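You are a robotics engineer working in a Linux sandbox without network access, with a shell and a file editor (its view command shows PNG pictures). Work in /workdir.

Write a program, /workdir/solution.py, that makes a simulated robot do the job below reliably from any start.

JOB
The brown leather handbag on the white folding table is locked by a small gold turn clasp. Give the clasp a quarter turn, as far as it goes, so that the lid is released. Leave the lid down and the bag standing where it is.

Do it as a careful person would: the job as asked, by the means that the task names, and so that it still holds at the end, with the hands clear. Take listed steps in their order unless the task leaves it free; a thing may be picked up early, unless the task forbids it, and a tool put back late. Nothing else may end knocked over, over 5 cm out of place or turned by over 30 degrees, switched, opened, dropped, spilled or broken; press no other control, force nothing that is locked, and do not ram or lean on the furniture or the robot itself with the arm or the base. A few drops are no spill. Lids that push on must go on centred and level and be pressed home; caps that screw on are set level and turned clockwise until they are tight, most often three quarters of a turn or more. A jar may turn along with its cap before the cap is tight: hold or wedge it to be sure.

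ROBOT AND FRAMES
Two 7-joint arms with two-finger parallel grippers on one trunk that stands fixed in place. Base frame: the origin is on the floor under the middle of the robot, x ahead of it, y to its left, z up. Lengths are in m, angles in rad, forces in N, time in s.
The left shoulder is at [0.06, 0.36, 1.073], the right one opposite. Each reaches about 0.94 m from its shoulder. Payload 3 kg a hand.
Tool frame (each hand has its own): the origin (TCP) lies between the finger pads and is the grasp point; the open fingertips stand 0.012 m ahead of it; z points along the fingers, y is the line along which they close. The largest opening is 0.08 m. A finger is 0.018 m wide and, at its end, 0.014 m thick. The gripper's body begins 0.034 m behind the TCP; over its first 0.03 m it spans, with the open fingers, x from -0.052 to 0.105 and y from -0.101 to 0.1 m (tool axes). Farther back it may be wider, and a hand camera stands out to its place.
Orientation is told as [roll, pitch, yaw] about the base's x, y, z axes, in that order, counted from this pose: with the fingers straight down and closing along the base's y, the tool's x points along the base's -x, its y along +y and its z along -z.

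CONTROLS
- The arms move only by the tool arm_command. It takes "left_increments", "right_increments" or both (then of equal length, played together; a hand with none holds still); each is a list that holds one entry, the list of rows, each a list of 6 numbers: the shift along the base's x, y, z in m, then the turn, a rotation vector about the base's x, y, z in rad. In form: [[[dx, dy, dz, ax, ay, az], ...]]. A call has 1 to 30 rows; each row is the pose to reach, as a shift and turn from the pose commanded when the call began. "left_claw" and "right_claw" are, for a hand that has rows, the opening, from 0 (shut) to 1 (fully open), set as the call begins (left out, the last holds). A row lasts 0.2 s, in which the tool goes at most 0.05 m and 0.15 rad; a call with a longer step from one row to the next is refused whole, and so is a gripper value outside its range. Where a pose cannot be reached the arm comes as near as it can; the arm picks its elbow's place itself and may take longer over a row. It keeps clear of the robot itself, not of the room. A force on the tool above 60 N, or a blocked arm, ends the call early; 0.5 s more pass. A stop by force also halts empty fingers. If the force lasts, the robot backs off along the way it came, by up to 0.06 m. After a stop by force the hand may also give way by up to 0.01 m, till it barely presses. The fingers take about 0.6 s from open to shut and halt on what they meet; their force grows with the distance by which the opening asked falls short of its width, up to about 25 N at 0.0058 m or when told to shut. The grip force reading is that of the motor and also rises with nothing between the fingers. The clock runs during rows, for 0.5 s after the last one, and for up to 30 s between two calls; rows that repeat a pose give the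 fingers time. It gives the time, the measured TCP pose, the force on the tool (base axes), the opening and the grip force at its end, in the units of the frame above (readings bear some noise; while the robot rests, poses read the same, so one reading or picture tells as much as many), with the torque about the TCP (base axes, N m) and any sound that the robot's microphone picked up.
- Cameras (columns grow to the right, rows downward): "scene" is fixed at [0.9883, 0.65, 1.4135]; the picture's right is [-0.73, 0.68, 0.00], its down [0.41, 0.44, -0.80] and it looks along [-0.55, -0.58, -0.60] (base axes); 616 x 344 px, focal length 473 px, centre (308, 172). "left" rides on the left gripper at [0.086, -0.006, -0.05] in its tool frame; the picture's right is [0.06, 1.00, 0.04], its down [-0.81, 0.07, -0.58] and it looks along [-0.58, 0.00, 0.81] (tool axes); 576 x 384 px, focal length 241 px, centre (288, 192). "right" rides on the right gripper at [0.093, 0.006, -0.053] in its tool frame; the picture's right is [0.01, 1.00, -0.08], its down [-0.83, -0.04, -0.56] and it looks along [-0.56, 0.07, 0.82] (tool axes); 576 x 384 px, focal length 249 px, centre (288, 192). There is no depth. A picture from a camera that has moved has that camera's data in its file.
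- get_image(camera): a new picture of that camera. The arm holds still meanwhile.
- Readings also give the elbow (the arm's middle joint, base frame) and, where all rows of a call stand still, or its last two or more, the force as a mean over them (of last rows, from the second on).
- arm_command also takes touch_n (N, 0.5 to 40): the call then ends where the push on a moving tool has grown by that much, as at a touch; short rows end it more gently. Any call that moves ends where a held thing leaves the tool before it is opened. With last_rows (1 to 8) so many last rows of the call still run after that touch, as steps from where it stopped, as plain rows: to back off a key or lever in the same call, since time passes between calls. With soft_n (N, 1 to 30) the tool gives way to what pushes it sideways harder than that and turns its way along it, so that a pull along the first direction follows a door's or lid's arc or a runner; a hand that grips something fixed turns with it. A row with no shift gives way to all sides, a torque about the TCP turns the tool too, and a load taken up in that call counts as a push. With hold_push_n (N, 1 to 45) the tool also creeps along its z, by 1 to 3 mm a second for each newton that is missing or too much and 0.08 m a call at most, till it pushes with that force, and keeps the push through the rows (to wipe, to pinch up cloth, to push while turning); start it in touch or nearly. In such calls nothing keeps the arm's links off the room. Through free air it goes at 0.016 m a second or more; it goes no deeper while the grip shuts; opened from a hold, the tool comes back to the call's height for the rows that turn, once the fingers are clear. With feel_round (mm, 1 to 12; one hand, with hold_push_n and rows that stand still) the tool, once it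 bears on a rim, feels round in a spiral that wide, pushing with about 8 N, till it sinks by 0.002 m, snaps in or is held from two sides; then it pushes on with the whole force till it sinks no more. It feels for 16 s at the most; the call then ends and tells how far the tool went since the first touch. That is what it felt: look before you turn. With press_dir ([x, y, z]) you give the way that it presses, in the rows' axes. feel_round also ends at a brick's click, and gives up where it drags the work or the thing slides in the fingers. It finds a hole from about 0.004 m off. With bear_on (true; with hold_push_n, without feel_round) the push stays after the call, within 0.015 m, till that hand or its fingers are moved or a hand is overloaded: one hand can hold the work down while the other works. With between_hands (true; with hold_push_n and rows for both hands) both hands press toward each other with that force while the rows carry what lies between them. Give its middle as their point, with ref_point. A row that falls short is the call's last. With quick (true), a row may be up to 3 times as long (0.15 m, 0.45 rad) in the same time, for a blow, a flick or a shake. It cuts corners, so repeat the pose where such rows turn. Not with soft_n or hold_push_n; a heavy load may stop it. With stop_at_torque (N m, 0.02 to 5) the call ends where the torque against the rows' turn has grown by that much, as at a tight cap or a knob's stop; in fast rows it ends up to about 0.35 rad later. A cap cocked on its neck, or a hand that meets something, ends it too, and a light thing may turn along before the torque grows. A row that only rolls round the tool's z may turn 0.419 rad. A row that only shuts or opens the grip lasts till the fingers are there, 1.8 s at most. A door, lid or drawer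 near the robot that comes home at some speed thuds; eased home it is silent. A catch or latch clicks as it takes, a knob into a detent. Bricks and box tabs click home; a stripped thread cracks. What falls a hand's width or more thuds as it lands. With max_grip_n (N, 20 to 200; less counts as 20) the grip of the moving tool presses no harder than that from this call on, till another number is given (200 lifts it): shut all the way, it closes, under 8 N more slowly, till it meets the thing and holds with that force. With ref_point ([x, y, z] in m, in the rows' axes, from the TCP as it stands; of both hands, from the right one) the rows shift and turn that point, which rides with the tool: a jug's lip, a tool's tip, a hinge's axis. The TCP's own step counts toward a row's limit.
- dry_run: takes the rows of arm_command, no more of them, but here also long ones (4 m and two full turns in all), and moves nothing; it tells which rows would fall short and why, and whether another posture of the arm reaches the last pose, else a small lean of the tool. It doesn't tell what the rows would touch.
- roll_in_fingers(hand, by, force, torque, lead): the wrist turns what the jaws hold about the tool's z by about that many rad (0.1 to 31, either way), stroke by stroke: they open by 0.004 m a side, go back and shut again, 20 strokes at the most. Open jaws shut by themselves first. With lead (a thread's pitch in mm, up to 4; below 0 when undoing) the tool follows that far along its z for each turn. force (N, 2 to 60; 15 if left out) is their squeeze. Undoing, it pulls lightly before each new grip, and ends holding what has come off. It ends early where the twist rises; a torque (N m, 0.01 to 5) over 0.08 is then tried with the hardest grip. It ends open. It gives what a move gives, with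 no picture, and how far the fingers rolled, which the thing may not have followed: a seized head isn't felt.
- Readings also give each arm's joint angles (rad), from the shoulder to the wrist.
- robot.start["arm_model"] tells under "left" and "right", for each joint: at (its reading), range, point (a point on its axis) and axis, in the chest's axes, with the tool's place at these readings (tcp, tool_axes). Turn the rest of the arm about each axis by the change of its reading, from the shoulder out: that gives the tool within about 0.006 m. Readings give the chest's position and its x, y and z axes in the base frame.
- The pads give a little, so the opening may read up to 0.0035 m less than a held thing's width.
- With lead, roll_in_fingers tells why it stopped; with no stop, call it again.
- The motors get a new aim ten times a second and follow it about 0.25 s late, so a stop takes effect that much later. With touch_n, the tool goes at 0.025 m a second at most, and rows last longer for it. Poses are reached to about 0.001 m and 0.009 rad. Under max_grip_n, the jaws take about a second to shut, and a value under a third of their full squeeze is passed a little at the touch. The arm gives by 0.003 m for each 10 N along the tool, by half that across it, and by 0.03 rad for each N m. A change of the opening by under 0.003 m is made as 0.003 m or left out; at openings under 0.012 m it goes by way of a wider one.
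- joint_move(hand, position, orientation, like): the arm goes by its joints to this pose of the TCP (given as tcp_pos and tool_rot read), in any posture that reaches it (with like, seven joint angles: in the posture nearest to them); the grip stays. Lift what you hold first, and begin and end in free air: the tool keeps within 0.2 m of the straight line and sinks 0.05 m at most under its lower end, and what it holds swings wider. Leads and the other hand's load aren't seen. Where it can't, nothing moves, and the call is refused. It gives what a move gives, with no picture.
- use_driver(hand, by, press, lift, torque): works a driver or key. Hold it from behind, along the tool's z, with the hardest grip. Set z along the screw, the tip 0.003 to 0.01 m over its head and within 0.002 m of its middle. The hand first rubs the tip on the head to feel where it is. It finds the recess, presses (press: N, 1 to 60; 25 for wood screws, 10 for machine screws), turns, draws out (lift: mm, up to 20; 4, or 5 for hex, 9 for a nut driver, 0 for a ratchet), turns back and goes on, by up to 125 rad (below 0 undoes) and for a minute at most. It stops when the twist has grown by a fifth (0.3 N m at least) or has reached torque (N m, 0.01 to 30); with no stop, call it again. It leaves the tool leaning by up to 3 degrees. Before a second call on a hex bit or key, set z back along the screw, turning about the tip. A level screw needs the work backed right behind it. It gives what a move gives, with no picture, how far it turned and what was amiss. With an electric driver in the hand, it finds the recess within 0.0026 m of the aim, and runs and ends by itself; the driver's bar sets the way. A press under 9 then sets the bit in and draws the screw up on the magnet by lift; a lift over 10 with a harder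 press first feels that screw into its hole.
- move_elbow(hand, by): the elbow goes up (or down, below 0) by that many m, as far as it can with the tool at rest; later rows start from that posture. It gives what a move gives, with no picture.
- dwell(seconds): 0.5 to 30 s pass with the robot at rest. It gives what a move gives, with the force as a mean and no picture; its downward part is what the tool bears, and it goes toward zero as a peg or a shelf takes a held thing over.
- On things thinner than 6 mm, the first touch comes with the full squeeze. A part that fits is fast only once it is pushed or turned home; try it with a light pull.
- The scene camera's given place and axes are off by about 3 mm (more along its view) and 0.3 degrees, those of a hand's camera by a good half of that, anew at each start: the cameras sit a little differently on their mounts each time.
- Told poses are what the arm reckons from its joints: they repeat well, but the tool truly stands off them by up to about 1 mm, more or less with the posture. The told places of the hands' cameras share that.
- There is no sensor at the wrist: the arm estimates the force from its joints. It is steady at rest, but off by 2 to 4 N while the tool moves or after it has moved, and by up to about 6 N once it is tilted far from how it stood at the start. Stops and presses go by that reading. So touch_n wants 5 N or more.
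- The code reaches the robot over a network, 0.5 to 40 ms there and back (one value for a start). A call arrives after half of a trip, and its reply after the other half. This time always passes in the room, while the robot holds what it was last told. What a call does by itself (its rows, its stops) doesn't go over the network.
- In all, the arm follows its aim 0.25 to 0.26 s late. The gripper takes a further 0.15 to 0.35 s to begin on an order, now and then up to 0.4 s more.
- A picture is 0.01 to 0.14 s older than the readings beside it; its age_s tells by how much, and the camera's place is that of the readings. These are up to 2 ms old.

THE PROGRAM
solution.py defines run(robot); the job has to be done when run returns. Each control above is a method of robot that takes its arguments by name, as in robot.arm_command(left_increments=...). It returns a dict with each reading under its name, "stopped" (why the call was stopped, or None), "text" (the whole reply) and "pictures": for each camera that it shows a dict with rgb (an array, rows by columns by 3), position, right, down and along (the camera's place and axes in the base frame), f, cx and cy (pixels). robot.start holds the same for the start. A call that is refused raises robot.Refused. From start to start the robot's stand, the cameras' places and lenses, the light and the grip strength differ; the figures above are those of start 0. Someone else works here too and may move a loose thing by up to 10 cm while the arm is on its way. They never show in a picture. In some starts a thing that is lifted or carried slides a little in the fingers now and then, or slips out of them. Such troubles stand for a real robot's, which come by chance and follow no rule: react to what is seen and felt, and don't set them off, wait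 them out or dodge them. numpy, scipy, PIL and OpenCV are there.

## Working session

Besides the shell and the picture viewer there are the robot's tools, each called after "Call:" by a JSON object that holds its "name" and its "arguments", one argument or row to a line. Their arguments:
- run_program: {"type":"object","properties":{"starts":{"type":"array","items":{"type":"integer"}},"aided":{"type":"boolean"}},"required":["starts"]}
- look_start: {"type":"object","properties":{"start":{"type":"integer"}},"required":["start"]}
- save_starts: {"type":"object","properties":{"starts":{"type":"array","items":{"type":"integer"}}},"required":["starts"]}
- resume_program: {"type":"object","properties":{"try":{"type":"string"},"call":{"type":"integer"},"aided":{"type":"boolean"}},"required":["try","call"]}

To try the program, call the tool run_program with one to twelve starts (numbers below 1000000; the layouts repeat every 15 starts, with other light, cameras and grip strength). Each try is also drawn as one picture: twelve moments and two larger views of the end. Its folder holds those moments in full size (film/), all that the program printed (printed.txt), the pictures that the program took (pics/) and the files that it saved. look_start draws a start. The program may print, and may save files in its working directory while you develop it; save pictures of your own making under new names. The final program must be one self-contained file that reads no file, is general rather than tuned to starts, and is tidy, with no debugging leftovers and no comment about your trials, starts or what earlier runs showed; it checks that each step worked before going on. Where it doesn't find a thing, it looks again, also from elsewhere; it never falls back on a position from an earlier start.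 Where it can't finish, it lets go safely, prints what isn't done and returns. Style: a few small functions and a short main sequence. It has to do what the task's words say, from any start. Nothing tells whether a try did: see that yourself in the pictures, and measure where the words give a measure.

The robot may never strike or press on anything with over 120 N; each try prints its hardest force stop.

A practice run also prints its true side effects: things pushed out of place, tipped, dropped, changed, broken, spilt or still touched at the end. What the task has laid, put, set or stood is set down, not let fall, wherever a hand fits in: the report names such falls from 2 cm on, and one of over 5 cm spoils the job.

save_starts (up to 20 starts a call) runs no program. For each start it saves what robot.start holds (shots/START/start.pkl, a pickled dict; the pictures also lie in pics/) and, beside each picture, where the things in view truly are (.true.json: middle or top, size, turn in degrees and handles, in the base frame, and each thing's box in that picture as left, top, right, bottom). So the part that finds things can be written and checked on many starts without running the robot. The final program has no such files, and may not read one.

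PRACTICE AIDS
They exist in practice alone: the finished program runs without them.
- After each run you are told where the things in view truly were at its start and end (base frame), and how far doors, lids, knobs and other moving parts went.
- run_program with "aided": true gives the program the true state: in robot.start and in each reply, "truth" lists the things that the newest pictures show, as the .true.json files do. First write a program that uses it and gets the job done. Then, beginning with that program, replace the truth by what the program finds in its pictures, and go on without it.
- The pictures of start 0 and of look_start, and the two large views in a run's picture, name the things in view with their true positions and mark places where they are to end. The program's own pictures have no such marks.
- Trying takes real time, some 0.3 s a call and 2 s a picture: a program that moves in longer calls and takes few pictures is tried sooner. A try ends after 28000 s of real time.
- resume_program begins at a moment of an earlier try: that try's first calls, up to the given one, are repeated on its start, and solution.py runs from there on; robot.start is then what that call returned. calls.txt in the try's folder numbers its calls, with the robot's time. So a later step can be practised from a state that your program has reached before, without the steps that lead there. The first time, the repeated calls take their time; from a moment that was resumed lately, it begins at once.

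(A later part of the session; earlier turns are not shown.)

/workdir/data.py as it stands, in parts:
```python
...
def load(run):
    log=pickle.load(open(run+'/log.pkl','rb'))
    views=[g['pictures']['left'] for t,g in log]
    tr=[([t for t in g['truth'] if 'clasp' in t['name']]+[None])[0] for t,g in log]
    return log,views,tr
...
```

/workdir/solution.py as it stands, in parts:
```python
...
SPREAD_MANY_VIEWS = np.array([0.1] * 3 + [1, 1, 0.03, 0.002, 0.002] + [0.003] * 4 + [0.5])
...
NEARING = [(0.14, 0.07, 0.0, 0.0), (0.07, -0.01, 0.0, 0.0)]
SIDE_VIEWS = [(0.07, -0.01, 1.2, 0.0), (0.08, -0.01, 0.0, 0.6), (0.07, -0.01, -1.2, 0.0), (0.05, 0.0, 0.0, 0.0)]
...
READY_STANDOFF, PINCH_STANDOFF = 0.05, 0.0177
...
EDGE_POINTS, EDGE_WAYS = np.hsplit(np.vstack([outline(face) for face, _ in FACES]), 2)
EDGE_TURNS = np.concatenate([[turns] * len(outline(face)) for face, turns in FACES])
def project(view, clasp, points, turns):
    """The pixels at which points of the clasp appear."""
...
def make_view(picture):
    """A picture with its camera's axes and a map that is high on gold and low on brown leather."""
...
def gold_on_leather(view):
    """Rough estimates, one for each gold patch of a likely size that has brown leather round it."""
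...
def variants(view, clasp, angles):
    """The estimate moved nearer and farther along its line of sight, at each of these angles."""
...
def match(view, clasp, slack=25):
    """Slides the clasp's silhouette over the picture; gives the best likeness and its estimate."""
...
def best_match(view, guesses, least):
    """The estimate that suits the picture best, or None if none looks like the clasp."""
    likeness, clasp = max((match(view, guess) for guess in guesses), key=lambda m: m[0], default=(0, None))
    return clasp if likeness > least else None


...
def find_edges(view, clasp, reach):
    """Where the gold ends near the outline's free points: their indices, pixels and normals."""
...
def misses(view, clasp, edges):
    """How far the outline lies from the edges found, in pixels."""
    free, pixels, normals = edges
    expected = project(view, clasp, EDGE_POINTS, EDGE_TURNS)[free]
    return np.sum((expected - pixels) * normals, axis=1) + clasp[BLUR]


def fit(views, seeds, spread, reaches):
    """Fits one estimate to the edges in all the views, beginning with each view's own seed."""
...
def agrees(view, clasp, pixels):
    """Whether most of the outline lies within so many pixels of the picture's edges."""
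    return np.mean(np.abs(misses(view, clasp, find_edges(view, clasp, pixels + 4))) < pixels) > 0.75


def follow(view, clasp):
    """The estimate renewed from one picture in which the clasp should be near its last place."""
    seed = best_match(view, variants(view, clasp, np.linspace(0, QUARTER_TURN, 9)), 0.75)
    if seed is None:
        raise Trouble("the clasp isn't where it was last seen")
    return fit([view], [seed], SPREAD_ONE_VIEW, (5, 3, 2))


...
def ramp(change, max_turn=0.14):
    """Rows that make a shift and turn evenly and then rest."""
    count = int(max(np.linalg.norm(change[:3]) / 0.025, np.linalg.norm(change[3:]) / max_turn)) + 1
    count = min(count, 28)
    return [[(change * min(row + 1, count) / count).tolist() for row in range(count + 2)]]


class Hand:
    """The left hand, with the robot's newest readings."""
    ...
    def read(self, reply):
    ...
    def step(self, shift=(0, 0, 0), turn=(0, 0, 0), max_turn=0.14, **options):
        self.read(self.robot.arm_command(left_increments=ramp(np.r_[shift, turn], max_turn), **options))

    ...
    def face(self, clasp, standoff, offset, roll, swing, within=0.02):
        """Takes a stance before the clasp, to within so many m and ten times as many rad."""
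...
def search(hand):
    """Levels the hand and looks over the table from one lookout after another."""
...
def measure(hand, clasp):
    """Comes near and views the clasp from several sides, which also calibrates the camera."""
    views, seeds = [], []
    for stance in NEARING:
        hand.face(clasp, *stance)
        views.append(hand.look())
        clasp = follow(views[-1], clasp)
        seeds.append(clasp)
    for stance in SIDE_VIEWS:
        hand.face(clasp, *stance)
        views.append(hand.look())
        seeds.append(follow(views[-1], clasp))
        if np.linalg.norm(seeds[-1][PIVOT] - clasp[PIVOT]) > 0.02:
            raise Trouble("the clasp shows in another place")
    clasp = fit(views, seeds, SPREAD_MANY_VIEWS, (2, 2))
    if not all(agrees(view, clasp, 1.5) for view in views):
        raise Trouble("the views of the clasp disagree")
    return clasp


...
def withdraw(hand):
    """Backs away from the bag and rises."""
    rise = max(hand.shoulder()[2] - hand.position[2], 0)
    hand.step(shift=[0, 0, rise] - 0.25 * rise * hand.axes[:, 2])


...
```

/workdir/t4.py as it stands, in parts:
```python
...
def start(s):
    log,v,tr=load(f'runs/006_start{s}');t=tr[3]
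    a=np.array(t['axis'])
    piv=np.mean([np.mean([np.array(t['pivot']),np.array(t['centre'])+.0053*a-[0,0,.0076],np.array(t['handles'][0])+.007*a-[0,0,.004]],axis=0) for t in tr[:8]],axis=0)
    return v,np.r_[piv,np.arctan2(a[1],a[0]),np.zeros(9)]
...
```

Call:
{"name": "run_program", "arguments": {
  "starts": [100,101,102,103,104,105,106,107,108,109,110,111]
}}

```text
start 100: the program ran to its end; ended at 48 s after 31 calls; force stops 0; side effects: none; picture: runs/007_start100/film.png
truly, at the start (base frame, m): handbag turn clasp middle [0.842, 0.213, 0.894], turned to 0.0 degrees (shut 0.0, open 90.0); small glass middle [0.923, -0.209, 0.78], turned -4.0 degrees
truly, at the end (base frame, m): handbag turn clasp middle [0.841, 0.206, 0.886], turned to 90.0 degrees (shut 0.0, open 90.0); handbag lid middle [0.924, 0.208, 0.937], turned to -0.0 degrees (shut 0.0, open 105.0); leather handbag middle [0.927, 0.208, 0.828], turned -94.0 degrees; shoulder strap middle [0.792, 0.452, 0.764]
truly, parts that move: handbag turn clasp turns from 0 (shut) to 90 (open) degrees: 0 at the start, 0 to 90 on the way, 90 at the end; handbag lid turns from 0 (shut) to 105 (open) degrees: -0 at the start, -0 to -0 on the way, -0 at the end
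Done: the clasp stands at 89.9 degrees, its stop was felt, and it has shifted by 1.7 mm.

start 101: the program ran to its end; ended at 69 s after 47 calls; force stops 0; side effects: none; picture: runs/007_start101/film.png
truly, at the start (base frame, m): handbag turn clasp middle [0.818, 0.217, 0.896], turned to 0.0 degrees (shut 0.0, open 90.0); computer mouse middle [0.47, 0.625, 0.759], turned -95.0 degrees
truly, at the end (base frame, m): handbag turn clasp middle [0.818, 0.211, 0.888], turned to 90.0 degrees (shut 0.0, open 90.0); handbag lid middle [0.901, 0.212, 0.939], turned to -0.0 degrees (shut 0.0, open 105.0); leather handbag middle [0.903, 0.212, 0.83], turned -94.0 degrees; shoulder strap middle [0.796, 0.48, 0.766]
truly, parts that move: handbag turn clasp turns from 0 (shut) to 90 (open) degrees: 0 at the start, 0 to 90 on the way, 90 at the end; handbag lid turns from 0 (shut) to 105 (open) degrees: -0 at the start, -0 to -0 on the way, -0 at the end
Attempt 1 given up: the views of the clasp disagree.
Done: the clasp stands at 89.5 degrees, its stop was felt, and it has shifted by 0.8 mm.

start 102: the program ran to its end; ended at 52 s after 32 calls; force stops 0; side effects: none; picture: runs/007_start102/film.png
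truly, at the start (base frame, m): handbag turn clasp middle [0.829, 0.296, 0.894], turned to 0.0 degrees (shut 0.0, open 90.0); computer mouse middle [0.45, 0.686, 0.755], turned -15.0 degrees; handbag lid middle [0.912, 0.298, 0.937], turned to -0.0 degrees (shut 0.0, open 105.0)
truly, at the end (base frame, m): handbag turn clasp middle [0.829, 0.289, 0.886], turned to 90.0 degrees (shut 0.0, open 90.0); handbag lid middle [0.912, 0.298, 0.937], turned to -0.0 degrees (shut 0.0, open 105.0); leather handbag middle [0.914, 0.298, 0.828], turned -89.0 degrees; shoulder strap middle [0.774, 0.538, 0.764]
truly, parts that move: handbag turn clasp turns from 0 (shut) to 90 (open) degrees: 0 at the start, 0 to 90 on the way, 90 at the end; handbag lid turns from 0 (shut) to 105 (open) degrees: -0 at the start, -0 to -0 on the way, -0 at the end
Done: the clasp stands at 90.1 degrees, its stop was felt, and it has shifted by 0.6 mm.

start 103: the program ran to its end; ended at 52 s after 32 calls; force stops 0; side effects: none; picture: runs/007_start103/film.png
truly, at the start (base frame, m): handbag turn clasp middle [0.769, 0.32, 0.886], turned to 0.0 degrees (shut 0.0, open 90.0)
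truly, at the end (base frame, m): handbag turn clasp middle [0.769, 0.311, 0.878], turned to 90.0 degrees (shut 0.0, open 90.0); handbag lid middle [0.851, 0.324, 0.929], turned to -0.0 degrees (shut 0.0, open 105.0); leather handbag middle [0.854, 0.324, 0.82], turned -86.0 degrees; shoulder strap middle [0.705, 0.586, 0.756]
truly, parts that move: handbag turn clasp turns from 0 (shut) to 90 (open) degrees: 0 at the start, 0 to 90 on the way, 90 at the end; handbag lid turns from 0 (shut) to 105 (open) degrees: -0 at the start, -0 to -0 on the way, -0 at the end
Done: the clasp stands at 90.4 degrees, its stop was felt, and it has shifted by 1.5 mm.

start 104: the program ran to its end; ended at 50 s after 32 calls; force stops 0; side effects: none; picture: runs/007_start104/film.png
truly, at the start (base frame, m): handbag turn clasp middle [0.848, 0.216, 0.887], turned to 0.0 degrees (shut 0.0, open 90.0); small glass middle [0.934, -0.204, 0.774], turned -3.0 degrees
truly, at the end (base frame, m): handbag turn clasp middle [0.846, 0.209, 0.879], turned to 90.0 degrees (shut 0.0, open 90.0); handbag lid middle [0.929, 0.212, 0.93], turned to -0.0 degrees (shut 0.0, open 105.0); leather handbag middle [0.932, 0.212, 0.821], turned -93.0 degrees; shoulder strap middle [0.818, 0.448, 0.758]
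truly, parts that move: handbag turn clasp turns from 0 (shut) to 90 (open) degrees: 0 at the start, 0 to 90 on the way, 90 at the end; handbag lid turns from 0 (shut) to 105 (open) degrees: -0 at the start, -0 to -0 on the way, -0 at the end
Done: the clasp stands at 89.7 degrees, its stop was felt, and it has shifted by 1.8 mm.

start 105: the program ran to its end; ended at 49 s after 31 calls; force stops 0; side effects: none; picture: runs/007_start105/film.png
truly, at the start (base frame, m): handbag turn clasp middle [0.83, 0.237, 0.889], turned to 0.0 degrees (shut 0.0, open 90.0); computer mouse middle [0.512, 0.641, 0.752], turned -62.0 degrees; shoulder strap middle [0.764, 0.458, 0.76]
truly, at the end (base frame, m): handbag turn clasp middle [0.829, 0.23, 0.882], turned to 90.0 degrees (shut 0.0, open 90.0); handbag lid middle [0.912, 0.234, 0.933], turned to -0.0 degrees (shut 0.0, open 105.0); leather handbag middle [0.915, 0.234, 0.824], turned -92.0 degrees; shoulder strap middle [0.764, 0.458, 0.76]
truly, parts that move: handbag turn clasp turns from 0 (shut) to 90 (open) degrees: 0 at the start, 0 to 90 on the way, 90 at the end; handbag lid turns from 0 (shut) to 105 (open) degrees: -0 at the start, -0 to -0 on the way, -0 at the end
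Done: the clasp stands at 90.3 degrees, its stop was felt, and it has shifted by 0.5 mm.

start 106: the program ran to its end; ended at 50 s after 31 calls; force stops 0; side effects: none; picture: runs/007_start106/film.png
truly, at the start (base frame, m): handbag turn clasp middle [0.838, 0.175, 0.893], turned to 0.0 degrees (shut 0.0, open 90.0); handbag lid middle [0.92, 0.168, 0.937], turned to -0.0 degrees (shut 0.0, open 105.0)
truly, at the end (base frame, m): handbag turn clasp middle [0.837, 0.168, 0.886], turned to 90.0 degrees (shut 0.0, open 90.0); handbag lid middle [0.92, 0.168, 0.937], turned to -0.0 degrees (shut 0.0, open 105.0); leather handbag middle [0.923, 0.168, 0.828], turned -95.0 degrees; shoulder strap middle [0.808, 0.422, 0.764]
truly, parts that move: handbag turn clasp turns from 0 (shut) to 90 (open) degrees: 0 at the start, 0 to 90 on the way, 90 at the end; handbag lid turns from 0 (shut) to 105 (open) degrees: -0 at the start, -0 to -0 on the way, -0 at the end
Done: the clasp stands at 90.0 degrees, its stop was felt, and it has shifted by 0.7 mm.

start 107: the program ran to its end; ended at 48 s after 31 calls; force stops 0; side effects: none; picture: runs/007_start107/film.png
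truly, at the start (base frame, m): handbag turn clasp middle [0.797, 0.244, 0.883], turned to 0.0 degrees (shut 0.0, open 90.0); computer mouse middle [0.474, 0.644, 0.745], turned -61.0 degrees
truly, at the end (base frame, m): handbag turn clasp middle [0.797, 0.236, 0.876], turned to 90.0 degrees (shut 0.0, open 90.0); handbag lid middle [0.88, 0.243, 0.927], turned to -0.0 degrees (shut 0.0, open 105.0); leather handbag middle [0.883, 0.242, 0.818], turned -91.0 degrees; shoulder strap middle [0.735, 0.494, 0.754]
truly, parts that move: handbag turn clasp turns from 0 (shut) to 90 (open) degrees: 0 at the start, 0 to 90 on the way, 90 at the end; handbag lid turns from 0 (shut) to 105 (open) degrees: -0 at the start, -0 to -0 on the way, -0 at the end
Done: the clasp stands at 90.1 degrees, its stop was felt, and it has shifted by 0.9 mm.

start 108: the program ran to its end; ended at 48 s after 31 calls; force stops 0; side effects: none; picture: runs/007_start108/film.png
truly, at the start (base frame, m): handbag turn clasp middle [0.842, 0.259, 0.897], turned to 0.0 degrees (shut 0.0, open 90.0); computer mouse middle [0.514, 0.688, 0.759], turned -90.0 degrees
truly, at the end (base frame, m): handbag turn clasp middle [0.842, 0.251, 0.889], turned to 90.0 degrees (shut 0.0, open 90.0); handbag lid middle [0.925, 0.258, 0.94], turned to -0.0 degrees (shut 0.0, open 105.0); leather handbag middle [0.927, 0.258, 0.831], turned -91.0 degrees; shoulder strap middle [0.813, 0.527, 0.769]
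truly, parts that move: handbag turn clasp turns from 0 (shut) to 90 (open) degrees: 0 at the start, 0 to 90 on the way, 90 at the end; handbag lid turns from 0 (shut) to 105 (open) degrees: -0 at the start, -0 to -0 on the way, -0 at the end
Done: the clasp stands at 89.9 degrees, its stop was felt, and it has shifted by 1.1 mm.

start 109: the program ran to its end; ended at 50 s after 31 calls; force stops 0; side effects: none; picture: runs/007_start109/film.png
truly, at the start (base frame, m): handbag turn clasp middle [0.811, 0.278, 0.886], turned to 0.0 degrees (shut 0.0, open 90.0); computer mouse middle [0.443, 0.64, 0.749], turned -80.0 degrees; shoulder strap middle [0.76, 0.519, 0.755]; handbag lid middle [0.894, 0.282, 0.93], turned to -0.0 degrees (shut 0.0, open 105.0)
truly, at the end (base frame, m): handbag turn clasp middle [0.811, 0.271, 0.879], turned to 90.0 degrees (shut 0.0, open 90.0); handbag lid middle [0.893, 0.282, 0.93], turned to -0.0 degrees (shut 0.0, open 105.0); leather handbag middle [0.896, 0.282, 0.82], turned -88.0 degrees; shoulder strap middle [0.76, 0.519, 0.755]
truly, parts that move: handbag turn clasp turns from 0 (shut) to 90 (open) degrees: 0 at the start, 0 to 90 on the way, 90 at the end; handbag lid turns from 0 (shut) to 105 (open) degrees: -0 at the start, -0 to -0 on the way, -0 at the end
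Done: the clasp stands at 89.9 degrees, its stop was felt, and it has shifted by 0.8 mm.

start 110: the program ran to its end; ended at 53 s after 31 calls; force stops 0; side effects: none; picture: runs/007_start110/film.png
truly, at the start (base frame, m): handbag turn clasp middle [0.8, 0.304, 0.889], turned to 0.0 degrees (shut 0.0, open 90.0); computer mouse middle [0.444, 0.676, 0.75], turned -56.0 degrees; shoulder strap middle [0.741, 0.531, 0.759]; handbag lid middle [0.882, 0.31, 0.933], turned to -0.0 degrees (shut 0.0, open 105.0)
truly, at the end (base frame, m): handbag turn clasp middle [0.8, 0.297, 0.882], turned to 90.0 degrees (shut 0.0, open 90.0); handbag lid middle [0.882, 0.31, 0.933], turned to -0.0 degrees (shut 0.0, open 105.0); leather handbag middle [0.884, 0.311, 0.823], turned -86.0 degrees; shoulder strap middle [0.74, 0.531, 0.759]
truly, parts that move: handbag turn clasp turns from 0 (shut) to 90 (open) degrees: 0 at the start, 0 to 90 on the way, 90 at the end; handbag lid turns from 0 (shut) to 105 (open) degrees: -0 at the start, -0 to -0 on the way, -0 at the end
Done: the clasp stands at 89.5 degrees, its stop was felt, and it has shifted by 1.3 mm.

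start 111: the program ran to its end; ended at 50 s after 31 calls; force stops 0; side effects: none; picture: runs/007_start111/film.png
truly, at the start (base frame, m): handbag turn clasp middle [0.841, 0.191, 0.892], turned to 0.0 degrees (shut 0.0, open 90.0)
truly, at the end (base frame, m): handbag turn clasp middle [0.84, 0.184, 0.884], turned to 90.0 degrees (shut 0.0, open 90.0); handbag lid middle [0.923, 0.186, 0.935], turned to -0.0 degrees (shut 0.0, open 105.0); leather handbag middle [0.925, 0.185, 0.826], turned -94.0 degrees; shoulder strap middle [0.811, 0.451, 0.762]
truly, parts that move: handbag turn clasp turns from 0 (shut) to 90 (open) degrees: 0 at the start, 0 to 90 on the way, 90 at the end; handbag lid turns from 0 (shut) to 105 (open) degrees: -0 at the start, -0 to -0 on the way, -0 at the end
Done: the clasp stands at 89.6 degrees, its stop was felt, and it has shifted by 1.7 mm.
```

```bash
cd /workdir; ls runs/007_start101/pics | tr '\n' ' '; cat runs/007_start101/calls.txt | tr '\n' ';'; cat > replay.py <<'E'
import glob,json,sys
from solution import *
from PIL import Image
np.set_printoptions(precision=2,suppress=True,linewidth=220)
def pics(run):
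    out=[]
    for f in sorted(glob.glob(run+'/pics/*_left.png'))[1:]:
        p=json.load(open(f[:-3]+'json'));p['rgb']=np.array(Image.open(f).convert('RGB'));out.append(p)
    return out
def share(view,clasp,px): return np.mean(np.abs(misses(view, clasp, find_edges(view, clasp, px + 4))) < px)
def tile(p,view,c):
    uv=project(view,c,EDGE_POINTS,EDGE_TURNS);free,q,n=find_edges(view,c,5);o=np.round(uv.mean(0)).astype(int)-50
    im=cv2.resize(p['rgb'][o[1]:o[1]+100,o[0]:o[0]+100],None,fx=3,fy=3,interpolation=cv2.INTER_CUBIC)
    for P,col in (uv[free],(0,255,255)),(q,(255,0,0)):
        for p in P: cv2.circle(im,tuple(np.round((p-o+.5)*3-.5).astype(int).tolist()),1,col,-1)
    return im
def attempt(P,verbose=True):
    V=[make_view(p) for p in P]
    c=best_match(V[0],[x for p in gold_on_leather(V[0]) for x in variants(V[0],p,np.linspace(0,1.57,4))],.86);seeds=[];l0=match(V[0],c)[0]
    for k,v in enumerate(V[1:7]):
        s=follow(v,c);seeds.append(s)
        if verbose: print(s[:3]*1e3,np.degrees(s[3:5]),share(v,s,1.5).round(2),v['position']*1e3,P[k+1]['age_s'])
        if k<2:c=s
    c=fit(V[1:7],seeds,SPREAD_MANY_VIEWS,(2,2))
    print('fit',round(l0,2),round(min(match(v,s)[0] for v,s in zip(V[1:],seeds)),2),c[:3]*1e3,np.degrees(c[3:5]),c[5].round(3),c[6:9]*1e3,np.degrees(c[9:12]),np.array([share(v,c,1.5) for v in V[1:7]]))
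    return np.hstack([tile(p,v,c) for p,v in zip(P[1:7],V[1:7])])
if __name__=='__main__':
    P=pics(sys.argv[1])
    Image.fromarray(np.vstack([attempt(P[:7]),attempt(P[7:14])])).save('pics/z.png')
    for r in sorted(glob.glob('runs/007_*')): attempt(pics(r)[:7],False)
E
python3 replay.py runs/007_start101
```

```text
000_left.json 000_left.png 000_right.json 000_right.png 000_scene.json 000_scene.png 005_left.json 005_left.png 007_left.json 007_left.png 010_left.json 010_left.png 012_left.json 012_left.png 015_left.json 015_left.png 017_left.json 017_left.png 020_left.json 020_left.png 025_left.json 025_left.png 027_left.json 027_left.png 029_left.json 029_left.png 032_left.json 032_left.png 034_left.json 034_left.png 037_left.json 037_left.png 039_left.json 039_left.png 043_left.json 043_left.png 056_left.json 056_left.png 1 2.5 s arm_command;2 6.9 s joint_move;3 8.0 s arm_command;4 8.0 s get_image;5 10.4 s arm_command;6 10.4 s get_image;7 12.5 s arm_command;8 12.5 s get_image;9 15.5 s arm_command;10 15.5 s get_image;11 18.6 s arm_command;12 18.6 s get_image;13 21.8 s arm_command;14 21.8 s get_image;15 24.7 s arm_command;16 24.8 s get_image;17 27.6 s arm_command;18 29.7 s joint_move;19 30.8 s arm_command;20 30.8 s get_image;21 33.2 s arm_command;22 33.2 s get_image;23 35.3 s arm_command;24 35.3 s get_image;25 38.2 s arm_command;26 38.2 s get_image;27 41.4 s arm_command;28 41.4 s get_image;29 44.5 s arm_command;30 44.6 s get_image;31 47.5 s arm_command;32 47.5 s get_image;33 49.0 s arm_command;34 50.3 s arm_command;35 50.3 s get_image;36 52.1 s arm_command;37 57.4 s arm_command;38 58.5 s arm_command;39 59.6 s arm_command;40 60.7 s arm_command;41 61.9 s arm_command;42 63.4 s arm_command;43 64.7 s arm_command;44 66.4 s arm_command;45 67.5 s arm_command;46 67.5 s get_image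;47 69.5 s arm_command;[819.36 217.79 893.43] [-2.25 -1.21] 1.0 [ 628.7  221.9 1050.6] 0.037
[822.06 217.46 890.78] [-2.62 -0.27] 1.0 [700.8 227.3 969. ] 0.034
[822.31 216.36 888.2 ] [-3.1  -0.22] 1.0 [699.4 154.9 923.9] 0.034
[822.78 216.41 889.87] [-2.35 -0.32] 0.97 [709.5 153.9 965.7] 0.013
[822.21 220.79 891.18] [-4.04  1.05] 0.99 [706.4 295.2 912.5] 0.036
[822.5  217.13 890.83] [-2.79 -0.07] 1.0 [723.2 227.1 975.8] 0.016
fit 0.97 0.94 [823.79 218.91 888.74] [-3.18 -0.08] 1.006 [-2.27  0.81  1.05] [ 0.06 -0.19 -0.16] [1.   0.99 1.   0.68 0.97 1.  ]
[821.   217.38 892.31] [-1.51  0.99] 0.99 [ 630.7  221.3 1049.8] 0.043
[822.7  217.67 890.17] [-2.74 -0.35] 1.0 [701.5 226.  967.3] 0.02
[822.71 216.62 887.88] [-2.61 -0.89] 0.96 [701.1 155.2 921.8] 0.023
[823.61 217.03 889.25] [-3.06 -0.89] 0.97 [709.  153.8 964.7] 0.036
[822.4  220.26 891.26] [-4.57  0.93] 0.97 [707.4 296.1 912.7] 0.036
[822.26 217.22 891.06] [-3.   -0.28] 1.0 [723.3 227.4 974.2] 0.026
fit 0.97 0.94 [823.48 218.9  888.76] [-3.27 -0.22] 1.015 [-1.98  1.06 -1.09] [-0.02 -0.1  -0.12] [1.   1.   0.94 0.75 0.99 0.96]
fit 0.95 0.9 [847.58 211.96 887.55] [-3.69 -0.12] 1.007 [-1.07  0.7  -1.01] [-0.09 -0.06  0.08] [1.   0.99 0.94 0.96 0.99 0.97]
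fit 0.97 0.94 [823.79 218.91 888.74] [-3.18 -0.08] 1.006 [-2.27  0.81  1.05] [ 0.06 -0.19 -0.16] [1.   0.99 1.   0.68 0.97 1.  ]
fit 0.96 0.92 [834.95 297.61 887.68] [0.78 0.21] 0.989 [-2.6  -1.01  3.04] [ 0.01 -0.02 -0.13] [1.   0.97 0.97 0.96 0.93 1.  ]
fit 0.95 0.91 [775.62 320.63 878.17] [ 3.82 -0.2 ] 0.995 [-0.52 -2.86 -0.19] [0.09 0.15 0.01] [0.99 1.   0.99 0.96 0.91 0.99]
fit 0.97 0.9 [852.95 215.96 880.22] [-2.79 -0.08] 1.005 [ 0.17  0.44 -1.04] [0.28 0.04 0.21] [1. 1. 1. 1. 1. 1.]
fit 0.98 0.93 [834.29 235.75 881.78] [-1.62  0.1 ] 1.003 [-0.25 -2.11  1.18] [-0.04  0.13  0.01] [1.   1.   1.   0.96 0.99 0.99]
fit 0.97 0.91 [843.57 173.65 885.83] [-5.18  0.09] 0.998 [-1.1  -2.    3.84] [0.1  0.16 0.02] [1.   1.   0.99 0.94 1.   1.  ]
fit 0.97 0.9 [802.97 243.75 876.05] [-0.94  0.18] 1.006 [ 0.27 -0.51 -0.45] [0.09 0.05 0.11] [1.   1.   1.   0.94 0.91 0.99]
fit 0.96 0.92 [847.41 258.96 889.27] [-0.79  0.17] 0.998 [-1.24  1.49 -1.85] [-0.04 -0.01 -0.05] [0.99 0.99 0.96 0.96 0.97 0.99]
fit 0.96 0.93 [816.91 278.03 878.86] [2.77 0.34] 1.006 [-1.52 -0.25  1.75] [0.23 0.13 0.13] [0.99 1.   1.   0.94 0.99 1.  ]
fit 0.97 0.94 [805.12 304.68 881.99] [4.53 0.03] 1.016 [ 0.72 -0.55  0.11] [0.11 0.16 0.08] [1.   0.99 1.   0.97 1.   0.99]
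fit 0.97 0.93 [845.63 190.1  885.03] [-3.43  0.35] 0.997 [-1.19 -2.96  2.34] [ 0.05 -0.08  0.04] [1.   1.   1.   0.97 1.   0.99]
```

View /workdir/pics/z.png

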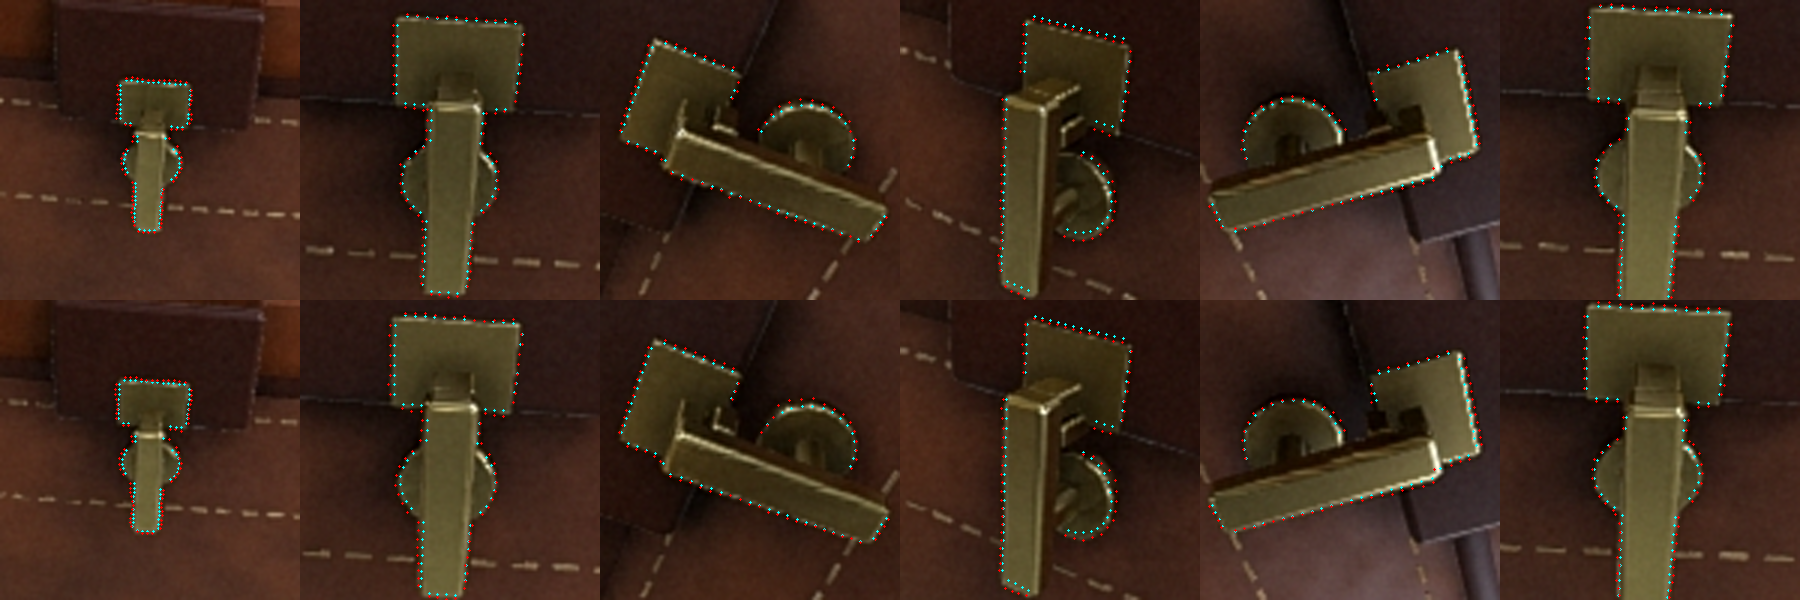

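View /workdir/runs/007_start101/film.png

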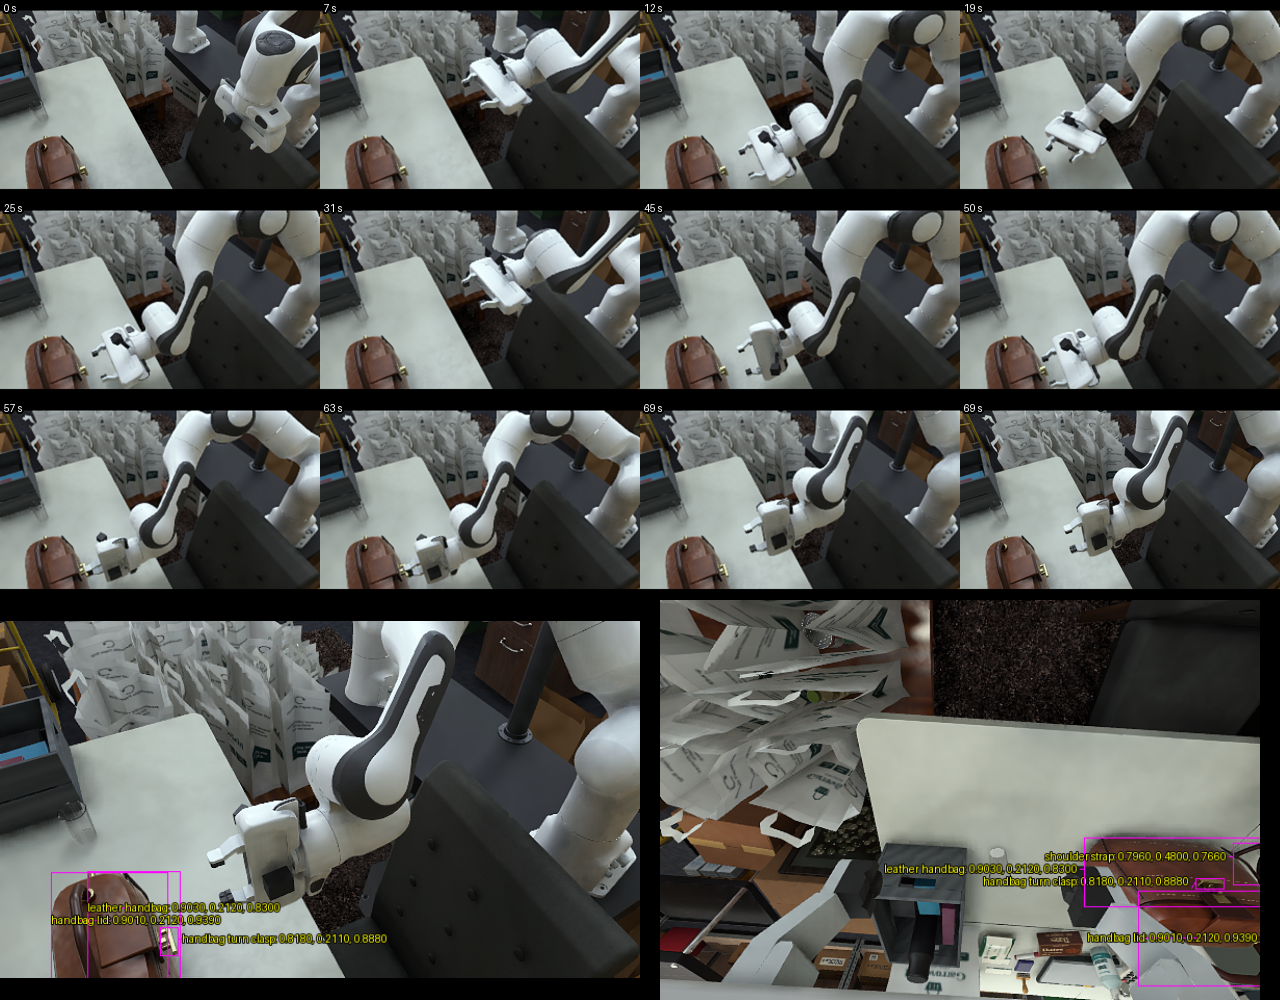

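```bash
cd /workdir; python3 - <<'E'
s=open('solution.py').read()
def rep(a,b):
    global s
    assert s.count(a)==1,a
    s=s.replace(a,b)
rep("agrees(view, clasp, 1.5) for","agrees(view, clasp, 3) for")
open('solution.py','w').write(s)
E
cp solution.py main.py
cat > inject.py <<'E'

_run=run
class Shifted:
    """Test only: from the n-th picture on the world appears shifted by d."""
    def __init__(s,r,n,d): s.r=r;s.start=r.start;s.Refused=r.Refused;s.n=n;s.d=np.array(d,float);s.off=np.zeros(3)
    def fix(s,x):
        x=dict(x);x['left_tcp_pos']=list(x['left_tcp_pos']+s.off);return x
    def arm_command(s,**k): return s.fix(s.r.arm_command(**k))
    def joint_move(s,**k):
        k['position']=list(k['position']-s.off);return s.fix(s.r.joint_move(**k))
    def get_image(s,**k):
        s.n-=1
        if s.n==0: s.r.arm_command(left_increments=ramp(np.r_[-s.d,0,0,0]));s.off=s.d
        g=s.r.get_image(**k);g['pictures']['left']['position']=g['pictures']['left']['position']+s.off;return g
def run(robot):
    global turn_to_stop,raise_hands
    y=[t for t in robot.start['truth'] if 'clasp' in t['name']][0]['pivot']
    T={0:(.835,.237),1:(.843,.175),2:(.803,.244),3:(.847,.259),4:(.817,.278),5:(.805,.305),6:(.846,.191),7:(.834,.206),8:(.83,.281),9:(.763,.313),12:(.835,.297),13:(.774,.32)}
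    k=min(T,key=lambda k:np.hypot(*np.subtract(T[k],y[:2])));print('test',k)
    if k==0: _run(Shifted(robot,2,[0.03,0.09,0]))
    if k==1: _run(Shifted(robot,5,[0.004,-0.006,0]))
    if k==2: _run(Shifted(robot,8,[0.05,-0.07,0]))
    if k in(3,4):
        old=turn_to_stop
        def part(hand):
            global turn_to_stop
            turn_to_stop=old;hand.step(turn=hand.axes[:,2]*(0.6 if k==3 else 1.47),max_turn=.07);return False
        turn_to_stop=part;_run(robot)
    if k==6: _run(robot);_run(type('R',(),dict(start=dict(robot.dwell(seconds=.5),arm_model=robot.start['arm_model']),Refused=robot.Refused,arm_command=staticmethod(robot.arm_command),joint_move=staticmethod(robot.joint_move),get_image=staticmethod(robot.get_image))))
    if k in(5,7,12):
        old=raise_hands
        def flip(hand): old(hand);hand.side=-1
        raise_hands=flip;_run(robot)
    if k in(8,9,13):
        hand=Hand(robot);raise_hands(hand);c=measure(hand,search(hand));withdraw(hand)
        c[:3]+={8:[-.02,.05,0],9:[-.1,0,0],13:[-.03,.1,0]}[k]
        for side in(1,-1):
            hand.side=side
            try:
                search(hand)
                for st in NEARING+SIDE_VIEWS: hand.face(c,*st)
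                st='pinch';hand.face(c,PINCH_STANDOFF,0,0,0,within=.0016);p=hand.position
                turn_to_stop(hand);print(side,'ok',hand.position-p,hand.roll,hand.readings['left_joint angles'],hand.readings['left_elbow'])
            except (Trouble,robot.Refused) as e: print(side,st,e,hand.readings['left_joint angles'])
            withdraw(hand)
E
cat main.py inject.py > solution.py
```

```text
(no output)
```

Call:
{"name": "run_program", "arguments": {
  "starts": [30,31,32,33,34,35,36,37,38,39,42,43],
  "aided": true
}}

```text
start 30: the program ran to its end; ended at 59 s after 39 calls; force stops 0; side effects: none; picture: runs/008_start30/film.png
truly, at the start (base frame, m): handbag turn clasp middle [0.83, 0.237, 0.889], turned to 0.0 degrees (shut 0.0, open 90.0); computer mouse middle [0.511, 0.641, 0.752], turned -62.0 degrees
truly, at the end (base frame, m): handbag turn clasp middle [0.829, 0.23, 0.882], turned to 90.0 degrees (shut 0.0, open 90.0); handbag lid middle [0.912, 0.235, 0.933], turned to -0.0 degrees (shut 0.0, open 105.0); leather handbag middle [0.915, 0.235, 0.824], turned -92.0 degrees; shoulder strap middle [0.764, 0.458, 0.76]
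truly, parts that move: handbag turn clasp turns from 0 (shut) to 90 (open) degrees: 0 at the start, 0 to 90 on the way, 90 at the end; handbag lid turns from 0 (shut) to 105 (open) degrees: -0 at the start, -0 to -0 on the way, -0 at the end
test 0
Attempt 1 given up: the clasp isn't where it was last seen.
Done: the clasp stands at 90.0 degrees, its stop was felt, and it has shifted by 1.1 mm.

start 31: the program ran to its end; ended at 73 s after 48 calls; force stops 0; side effects: none; picture: runs/008_start31/film.png
truly, at the start (base frame, m): handbag turn clasp middle [0.838, 0.175, 0.893], turned to 0.0 degrees (shut 0.0, open 90.0); computer mouse middle [0.546, 0.599, 0.754], turned -65.0 degrees; shoulder strap middle [0.808, 0.422, 0.764]; handbag lid middle [0.92, 0.168, 0.937], turned to -0.0 degrees (shut 0.0, open 105.0)
truly, at the end (base frame, m): handbag turn clasp middle [0.837, 0.169, 0.886], turned to 90.0 degrees (shut 0.0, open 90.0); handbag lid middle [0.92, 0.168, 0.937], turned to -0.0 degrees (shut 0.0, open 105.0); leather handbag middle [0.922, 0.168, 0.828], turned -96.0 degrees; shoulder strap middle [0.808, 0.422, 0.764]
truly, parts that move: handbag turn clasp turns from 0 (shut) to 90 (open) degrees: 0 at the start, 0 to 90 on the way, 90 at the end; handbag lid turns from 0 (shut) to 105 (open) degrees: -0 at the start, -0 to -0 on the way, -0 at the end
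test 1
Attempt 1 given up: the views of the clasp disagree.
Done: the clasp stands at 89.9 degrees, its stop was felt, and it has shifted by 1.2 mm.

start 32: the program ran to its end; ended at 85 s after 57 calls; force stops 0; side effects: none; picture: runs/008_start32/film.png
truly, at the start (base frame, m): handbag turn clasp middle [0.797, 0.244, 0.883], turned to 0.0 degrees (shut 0.0, open 90.0); computer mouse middle [0.474, 0.644, 0.745], turned -61.0 degrees; shoulder strap middle [0.735, 0.495, 0.754]; handbag lid middle [0.88, 0.243, 0.927], turned to -0.0 degrees (shut 0.0, open 105.0); small glass middle [0.901, -0.173, 0.772], turned -1.0 degrees
truly, at the end (base frame, m): handbag turn clasp middle [0.797, 0.236, 0.876], turned to 90.0 degrees (shut 0.0, open 90.0); handbag lid middle [0.88, 0.242, 0.927], turned to -0.0 degrees (shut 0.0, open 105.0); leather handbag middle [0.883, 0.242, 0.818], turned -91.0 degrees; shoulder strap middle [0.735, 0.494, 0.754]
truly, parts that move: handbag turn clasp turns from 0 (shut) to 90 (open) degrees: 0 at the start, 0 to 90 on the way, 90 at the end; handbag lid turns from 0 (shut) to 105 (open) degrees: -0 at the start, -0 to -0 on the way, -0 at the end
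test 2
Attempt 1 given up: the clasp isn't between the fingers.
Done: the clasp stands at 90.0 degrees, its stop was felt, and it has shifted by 0.6 mm.

start 33: the program ran to its end; ended at 86 s after 57 calls; force stops 0; side effects: none; picture: runs/008_start33/film.png
truly, at the start (base frame, m): handbag turn clasp middle [0.842, 0.259, 0.897], turned to 0.0 degrees (shut 0.0, open 90.0); computer mouse middle [0.514, 0.688, 0.759], turned -90.0 degrees
truly, at the end (base frame, m): handbag turn clasp middle [0.842, 0.251, 0.889], turned to 90.0 degrees (shut 0.0, open 90.0); handbag lid middle [0.924, 0.258, 0.94], turned to -0.0 degrees (shut 0.0, open 105.0); leather handbag middle [0.927, 0.258, 0.831], turned -90.0 degrees; shoulder strap middle [0.813, 0.526, 0.769]
truly, parts that move: handbag turn clasp turns from 0 (shut) to 90 (open) degrees: 0 at the start, 0 to 90 on the way, 90 at the end; handbag lid turns from 0 (shut) to 105 (open) degrees: -0 at the start, -0 to -0 on the way, -0 at the end
test 3
Attempt 1 given up: the clasp stands at only 33 degrees.
Done: the clasp stands at 90.0 degrees, its stop was felt, and it has shifted by 1.2 mm.

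start 34: the program ran to its end; ended at 88 s after 58 calls; force stops 0; side effects: none; picture: runs/008_start34/film.png
truly, at the start (base frame, m): handbag turn clasp middle [0.811, 0.278, 0.886], turned to 0.0 degrees (shut 0.0, open 90.0); computer mouse middle [0.443, 0.64, 0.749], turned -80.0 degrees; shoulder strap middle [0.76, 0.519, 0.755]; handbag lid middle [0.894, 0.282, 0.93], turned to -0.0 degrees (shut 0.0, open 105.0)
truly, at the end (base frame, m): handbag turn clasp middle [0.811, 0.271, 0.879], turned to 90.0 degrees (shut 0.0, open 90.0); handbag lid middle [0.894, 0.282, 0.93], turned to -0.0 degrees (shut 0.0, open 105.0); leather handbag middle [0.896, 0.282, 0.82], turned -88.0 degrees; shoulder strap middle [0.76, 0.519, 0.755]
truly, parts that move: handbag turn clasp turns from 0 (shut) to 90 (open) degrees: 0 at the start, 0 to 90 on the way, 90 at the end; handbag lid turns from 0 (shut) to 105 (open) degrees: -0 at the start, -0 to -0 on the way, -0 at the end
test 4
Attempt 1 given up: the clasp stands at only 84 degrees.
Done: the clasp stands at 89.8 degrees, its stop was felt, and it has shifted by 0.9 mm.

start 35: the program ran to its end; ended at 64 s after 36 calls; force stops 0; side effects: none; picture: runs/008_start35/film.png
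truly, at the start (base frame, m): handbag turn clasp middle [0.8, 0.304, 0.889], turned to 0.0 degrees (shut 0.0, open 90.0); computer mouse middle [0.444, 0.676, 0.75], turned -56.0 degrees
truly, at the end (base frame, m): handbag turn clasp middle [0.8, 0.298, 0.882], turned to 90.0 degrees (shut 0.0, open 90.0); handbag lid middle [0.882, 0.31, 0.933], turned to -0.0 degrees (shut 0.0, open 105.0); leather handbag middle [0.885, 0.311, 0.823], turned -86.0 degrees; shoulder strap middle [0.741, 0.531, 0.759]
truly, parts that move: handbag turn clasp turns from 0 (shut) to 90 (open) degrees: 0 at the start, 0 to 90 on the way, 90 at the end; handbag lid turns from 0 (shut) to 105 (open) degrees: -0 at the start, -0 to -0 on the way, -0 at the end
test 5
Attempt 1 given up: the arm falls short of its place before the clasp.
Done: the clasp stands at 89.6 degrees, its stop was felt, and it has shifted by 0.8 mm.

start 36: the program ran to its end; ended at 90 s after 61 calls; force stops 0; side effects: none; picture: runs/008_start36/film.png
truly, at the start (base frame, m): handbag turn clasp middle [0.841, 0.191, 0.892], turned to 0.0 degrees (shut 0.0, open 90.0)
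truly, at the end (base frame, m): handbag turn clasp middle [0.84, 0.183, 0.884], turned to 90.0 degrees (shut 0.0, open 90.0); handbag lid middle [0.923, 0.185, 0.935], turned to -0.0 degrees (shut 0.0, open 105.0); leather handbag middle [0.926, 0.185, 0.826], turned -94.0 degrees; shoulder strap middle [0.811, 0.451, 0.762]
truly, parts that move: handbag turn clasp turns from 0 (shut) to 90 (open) degrees: 0 at the start, 0 to 90 on the way, 90 at the end; handbag lid turns from 0 (shut) to 105 (open) degrees: -0 at the start, -0 to -0 on the way, -0 at the end
test 6
Done: the clasp stands at 89.9 degrees, its stop was felt, and it has shifted by 1.0 mm.
Done: the clasp stands at 90.1 degrees, its stop was felt, and it has shifted by 0.7 mm.

start 37: the program ran to its end; ended at 61 s after 36 calls; force stops 0; side effects: none; picture: runs/008_start37/film.png
truly, at the start (base frame, m): handbag turn clasp middle [0.829, 0.206, 0.894], turned to 0.0 degrees (shut 0.0, open 90.0); shoulder strap middle [0.786, 0.47, 0.764]; computer mouse middle [0.527, 0.623, 0.755], turned -64.0 degrees; handbag lid middle [0.911, 0.201, 0.937], turned to -0.0 degrees (shut 0.0, open 105.0)
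truly, at the end (base frame, m): handbag turn clasp middle [0.828, 0.199, 0.886], turned to 90.0 degrees (shut 0.0, open 90.0); handbag lid middle [0.911, 0.2, 0.937], turned to -0.0 degrees (shut 0.0, open 105.0); leather handbag middle [0.914, 0.2, 0.828], turned -94.0 degrees; shoulder strap middle [0.786, 0.47, 0.764]
truly, parts that move: handbag turn clasp turns from 0 (shut) to 90 (open) degrees: 0 at the start, 0 to 90 on the way, 90 at the end; handbag lid turns from 0 (shut) to 105 (open) degrees: -0 at the start, -0 to -0 on the way, -0 at the end
test 7
Attempt 1 given up: the arm falls short of its place before the clasp.
Done: the clasp stands at 90.2 degrees, its stop was felt, and it has shifted by 0.8 mm.

start 38: the program ran to its end; ended at 79 s after 42 calls; force stops 0; side effects: none; picture: runs/008_start38/film.png
truly, at the start (base frame, m): handbag turn clasp middle [0.824, 0.281, 0.885], turned to 0.0 degrees (shut 0.0, open 90.0); computer mouse middle [0.483, 0.666, 0.747], turned -58.0 degrees
truly, at the end (base frame, m): handbag turn clasp middle [0.824, 0.281, 0.885], turned to 0.0 degrees (shut 0.0, open 90.0); shoulder strap middle [0.752, 0.53, 0.755]; handbag lid middle [0.907, 0.284, 0.929], turned to -0.0 degrees (shut 0.0, open 105.0); computer mouse middle [0.483, 0.666, 0.747], turned -58.0 degrees
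truly, parts that move: handbag turn clasp turns from 0 (shut) to 90 (open) degrees: 0 at the start, 0 to 0 on the way, 0 at the end; handbag lid turns from 0 (shut) to 105 (open) degrees: -0 at the start, -0 to -0 on the way, -0 at the end
test 8
1 ok [ 0.     -0.0003 -0.0005] 1.684798225324169 [1.162, 1.468, -1.192, 1.84, -2.655, 0.712, -0.728] [0.2568, 0.099, 1.075]
-1 (0.14, 0.07, 0.0, 0.0) the arm falls short of its place before the clasp [-0.061, -0.133, -0.168, 2.594, 2.862, 0.904, 0.15]

start 39: the program ran to its end; ended at 84 s after 44 calls; force stops 0; side effects: none; picture: runs/008_start39/film.png
truly, at the start (base frame, m): handbag turn clasp middle [0.758, 0.313, 0.892], turned to 0.0 degrees (shut 0.0, open 90.0); handbag lid middle [0.841, 0.318, 0.935], turned to -0.0 degrees (shut 0.0, open 105.0)
truly, at the end (base frame, m): handbag turn clasp middle [0.758, 0.313, 0.892], turned to 0.0 degrees (shut 0.0, open 90.0); handbag lid middle [0.841, 0.318, 0.935], turned to -0.0 degrees (shut 0.0, open 105.0); shoulder strap middle [0.722, 0.566, 0.761]
truly, parts that move: handbag turn clasp turns from 0 (shut) to 90 (open) degrees: 0 at the start, 0 to 0 on the way, 0 at the end; handbag lid turns from 0 (shut) to 105 (open) degrees: -0 at the start, -0 to -0 on the way, -0 at the end
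test 9
1 ok [-0.0003  0.      0.    ] 1.6807964058393055 [0.848, 0.559, -0.635, 2.436, -2.793, 1.241, -1.461] [0.2451, 0.2241, 1.3061]
-1 (0.14, 0.07, 0.0, 0.0) the arm falls short of its place before the clasp [0.257, -0.569, -0.552, 2.934, 2.859, 0.826, -0.096]

start 42: the program ran to its end; ended at 63 s after 37 calls; force stops 0; side effects: none; picture: runs/008_start42/film.png
truly, at the start (base frame, m): handbag turn clasp middle [0.829, 0.296, 0.894], turned to 0.0 degrees (shut 0.0, open 90.0)
truly, at the end (base frame, m): handbag turn clasp middle [0.829, 0.289, 0.886], turned to 90.0 degrees (shut 0.0, open 90.0); handbag lid middle [0.911, 0.298, 0.937], turned to -0.0 degrees (shut 0.0, open 105.0); leather handbag middle [0.914, 0.298, 0.828], turned -89.0 degrees; shoulder strap middle [0.773, 0.538, 0.764]
truly, parts that move: handbag turn clasp turns from 0 (shut) to 90 (open) degrees: 0 at the start, 0 to 90 on the way, 90 at the end; handbag lid turns from 0 (shut) to 105 (open) degrees: -0 at the start, -0 to -0 on the way, -0 at the end
test 12
Attempt 1 given up: the arm falls short of its place before the clasp.
Done: the clasp stands at 89.8 degrees, its stop was felt, and it has shifted by 0.6 mm.

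start 43: the program ran to its end; ended at 82 s after 44 calls; force stops 0; side effects: none; picture: runs/008_start43/film.png
truly, at the start (base frame, m): handbag turn clasp middle [0.769, 0.32, 0.886], turned to 0.0 degrees (shut 0.0, open 90.0)
truly, at the end (base frame, m): handbag turn clasp middle [0.769, 0.32, 0.886], turned to 0.0 degrees (shut 0.0, open 90.0); handbag lid middle [0.852, 0.325, 0.929], turned to -0.0 degrees (shut 0.0, open 105.0); leather handbag middle [0.854, 0.325, 0.82], turned -87.0 degrees; shoulder strap middle [0.705, 0.587, 0.756]
truly, parts that move: handbag turn clasp turns from 0 (shut) to 90 (open) degrees: 0 at the start, 0 to 0 on the way, 0 at the end; handbag lid turns from 0 (shut) to 105 (open) degrees: -0 at the start, -0 to -0 on the way, -0 at the end
test 13
1 (0.14, 0.07, 0.0, 0.0) the arm falls short of its place before the clasp [0.017, -0.159, 0.188, 2.656, -2.866, 0.939, -0.134]
-1 ok [ 2.e-04  1.e-04 -3.e-04] 1.6827992086180645 [2.145, -0.883, -2.293, 2.154, 2.854, 1.1, -2.187] [0.2631, 0.5612, 1.2308]
```

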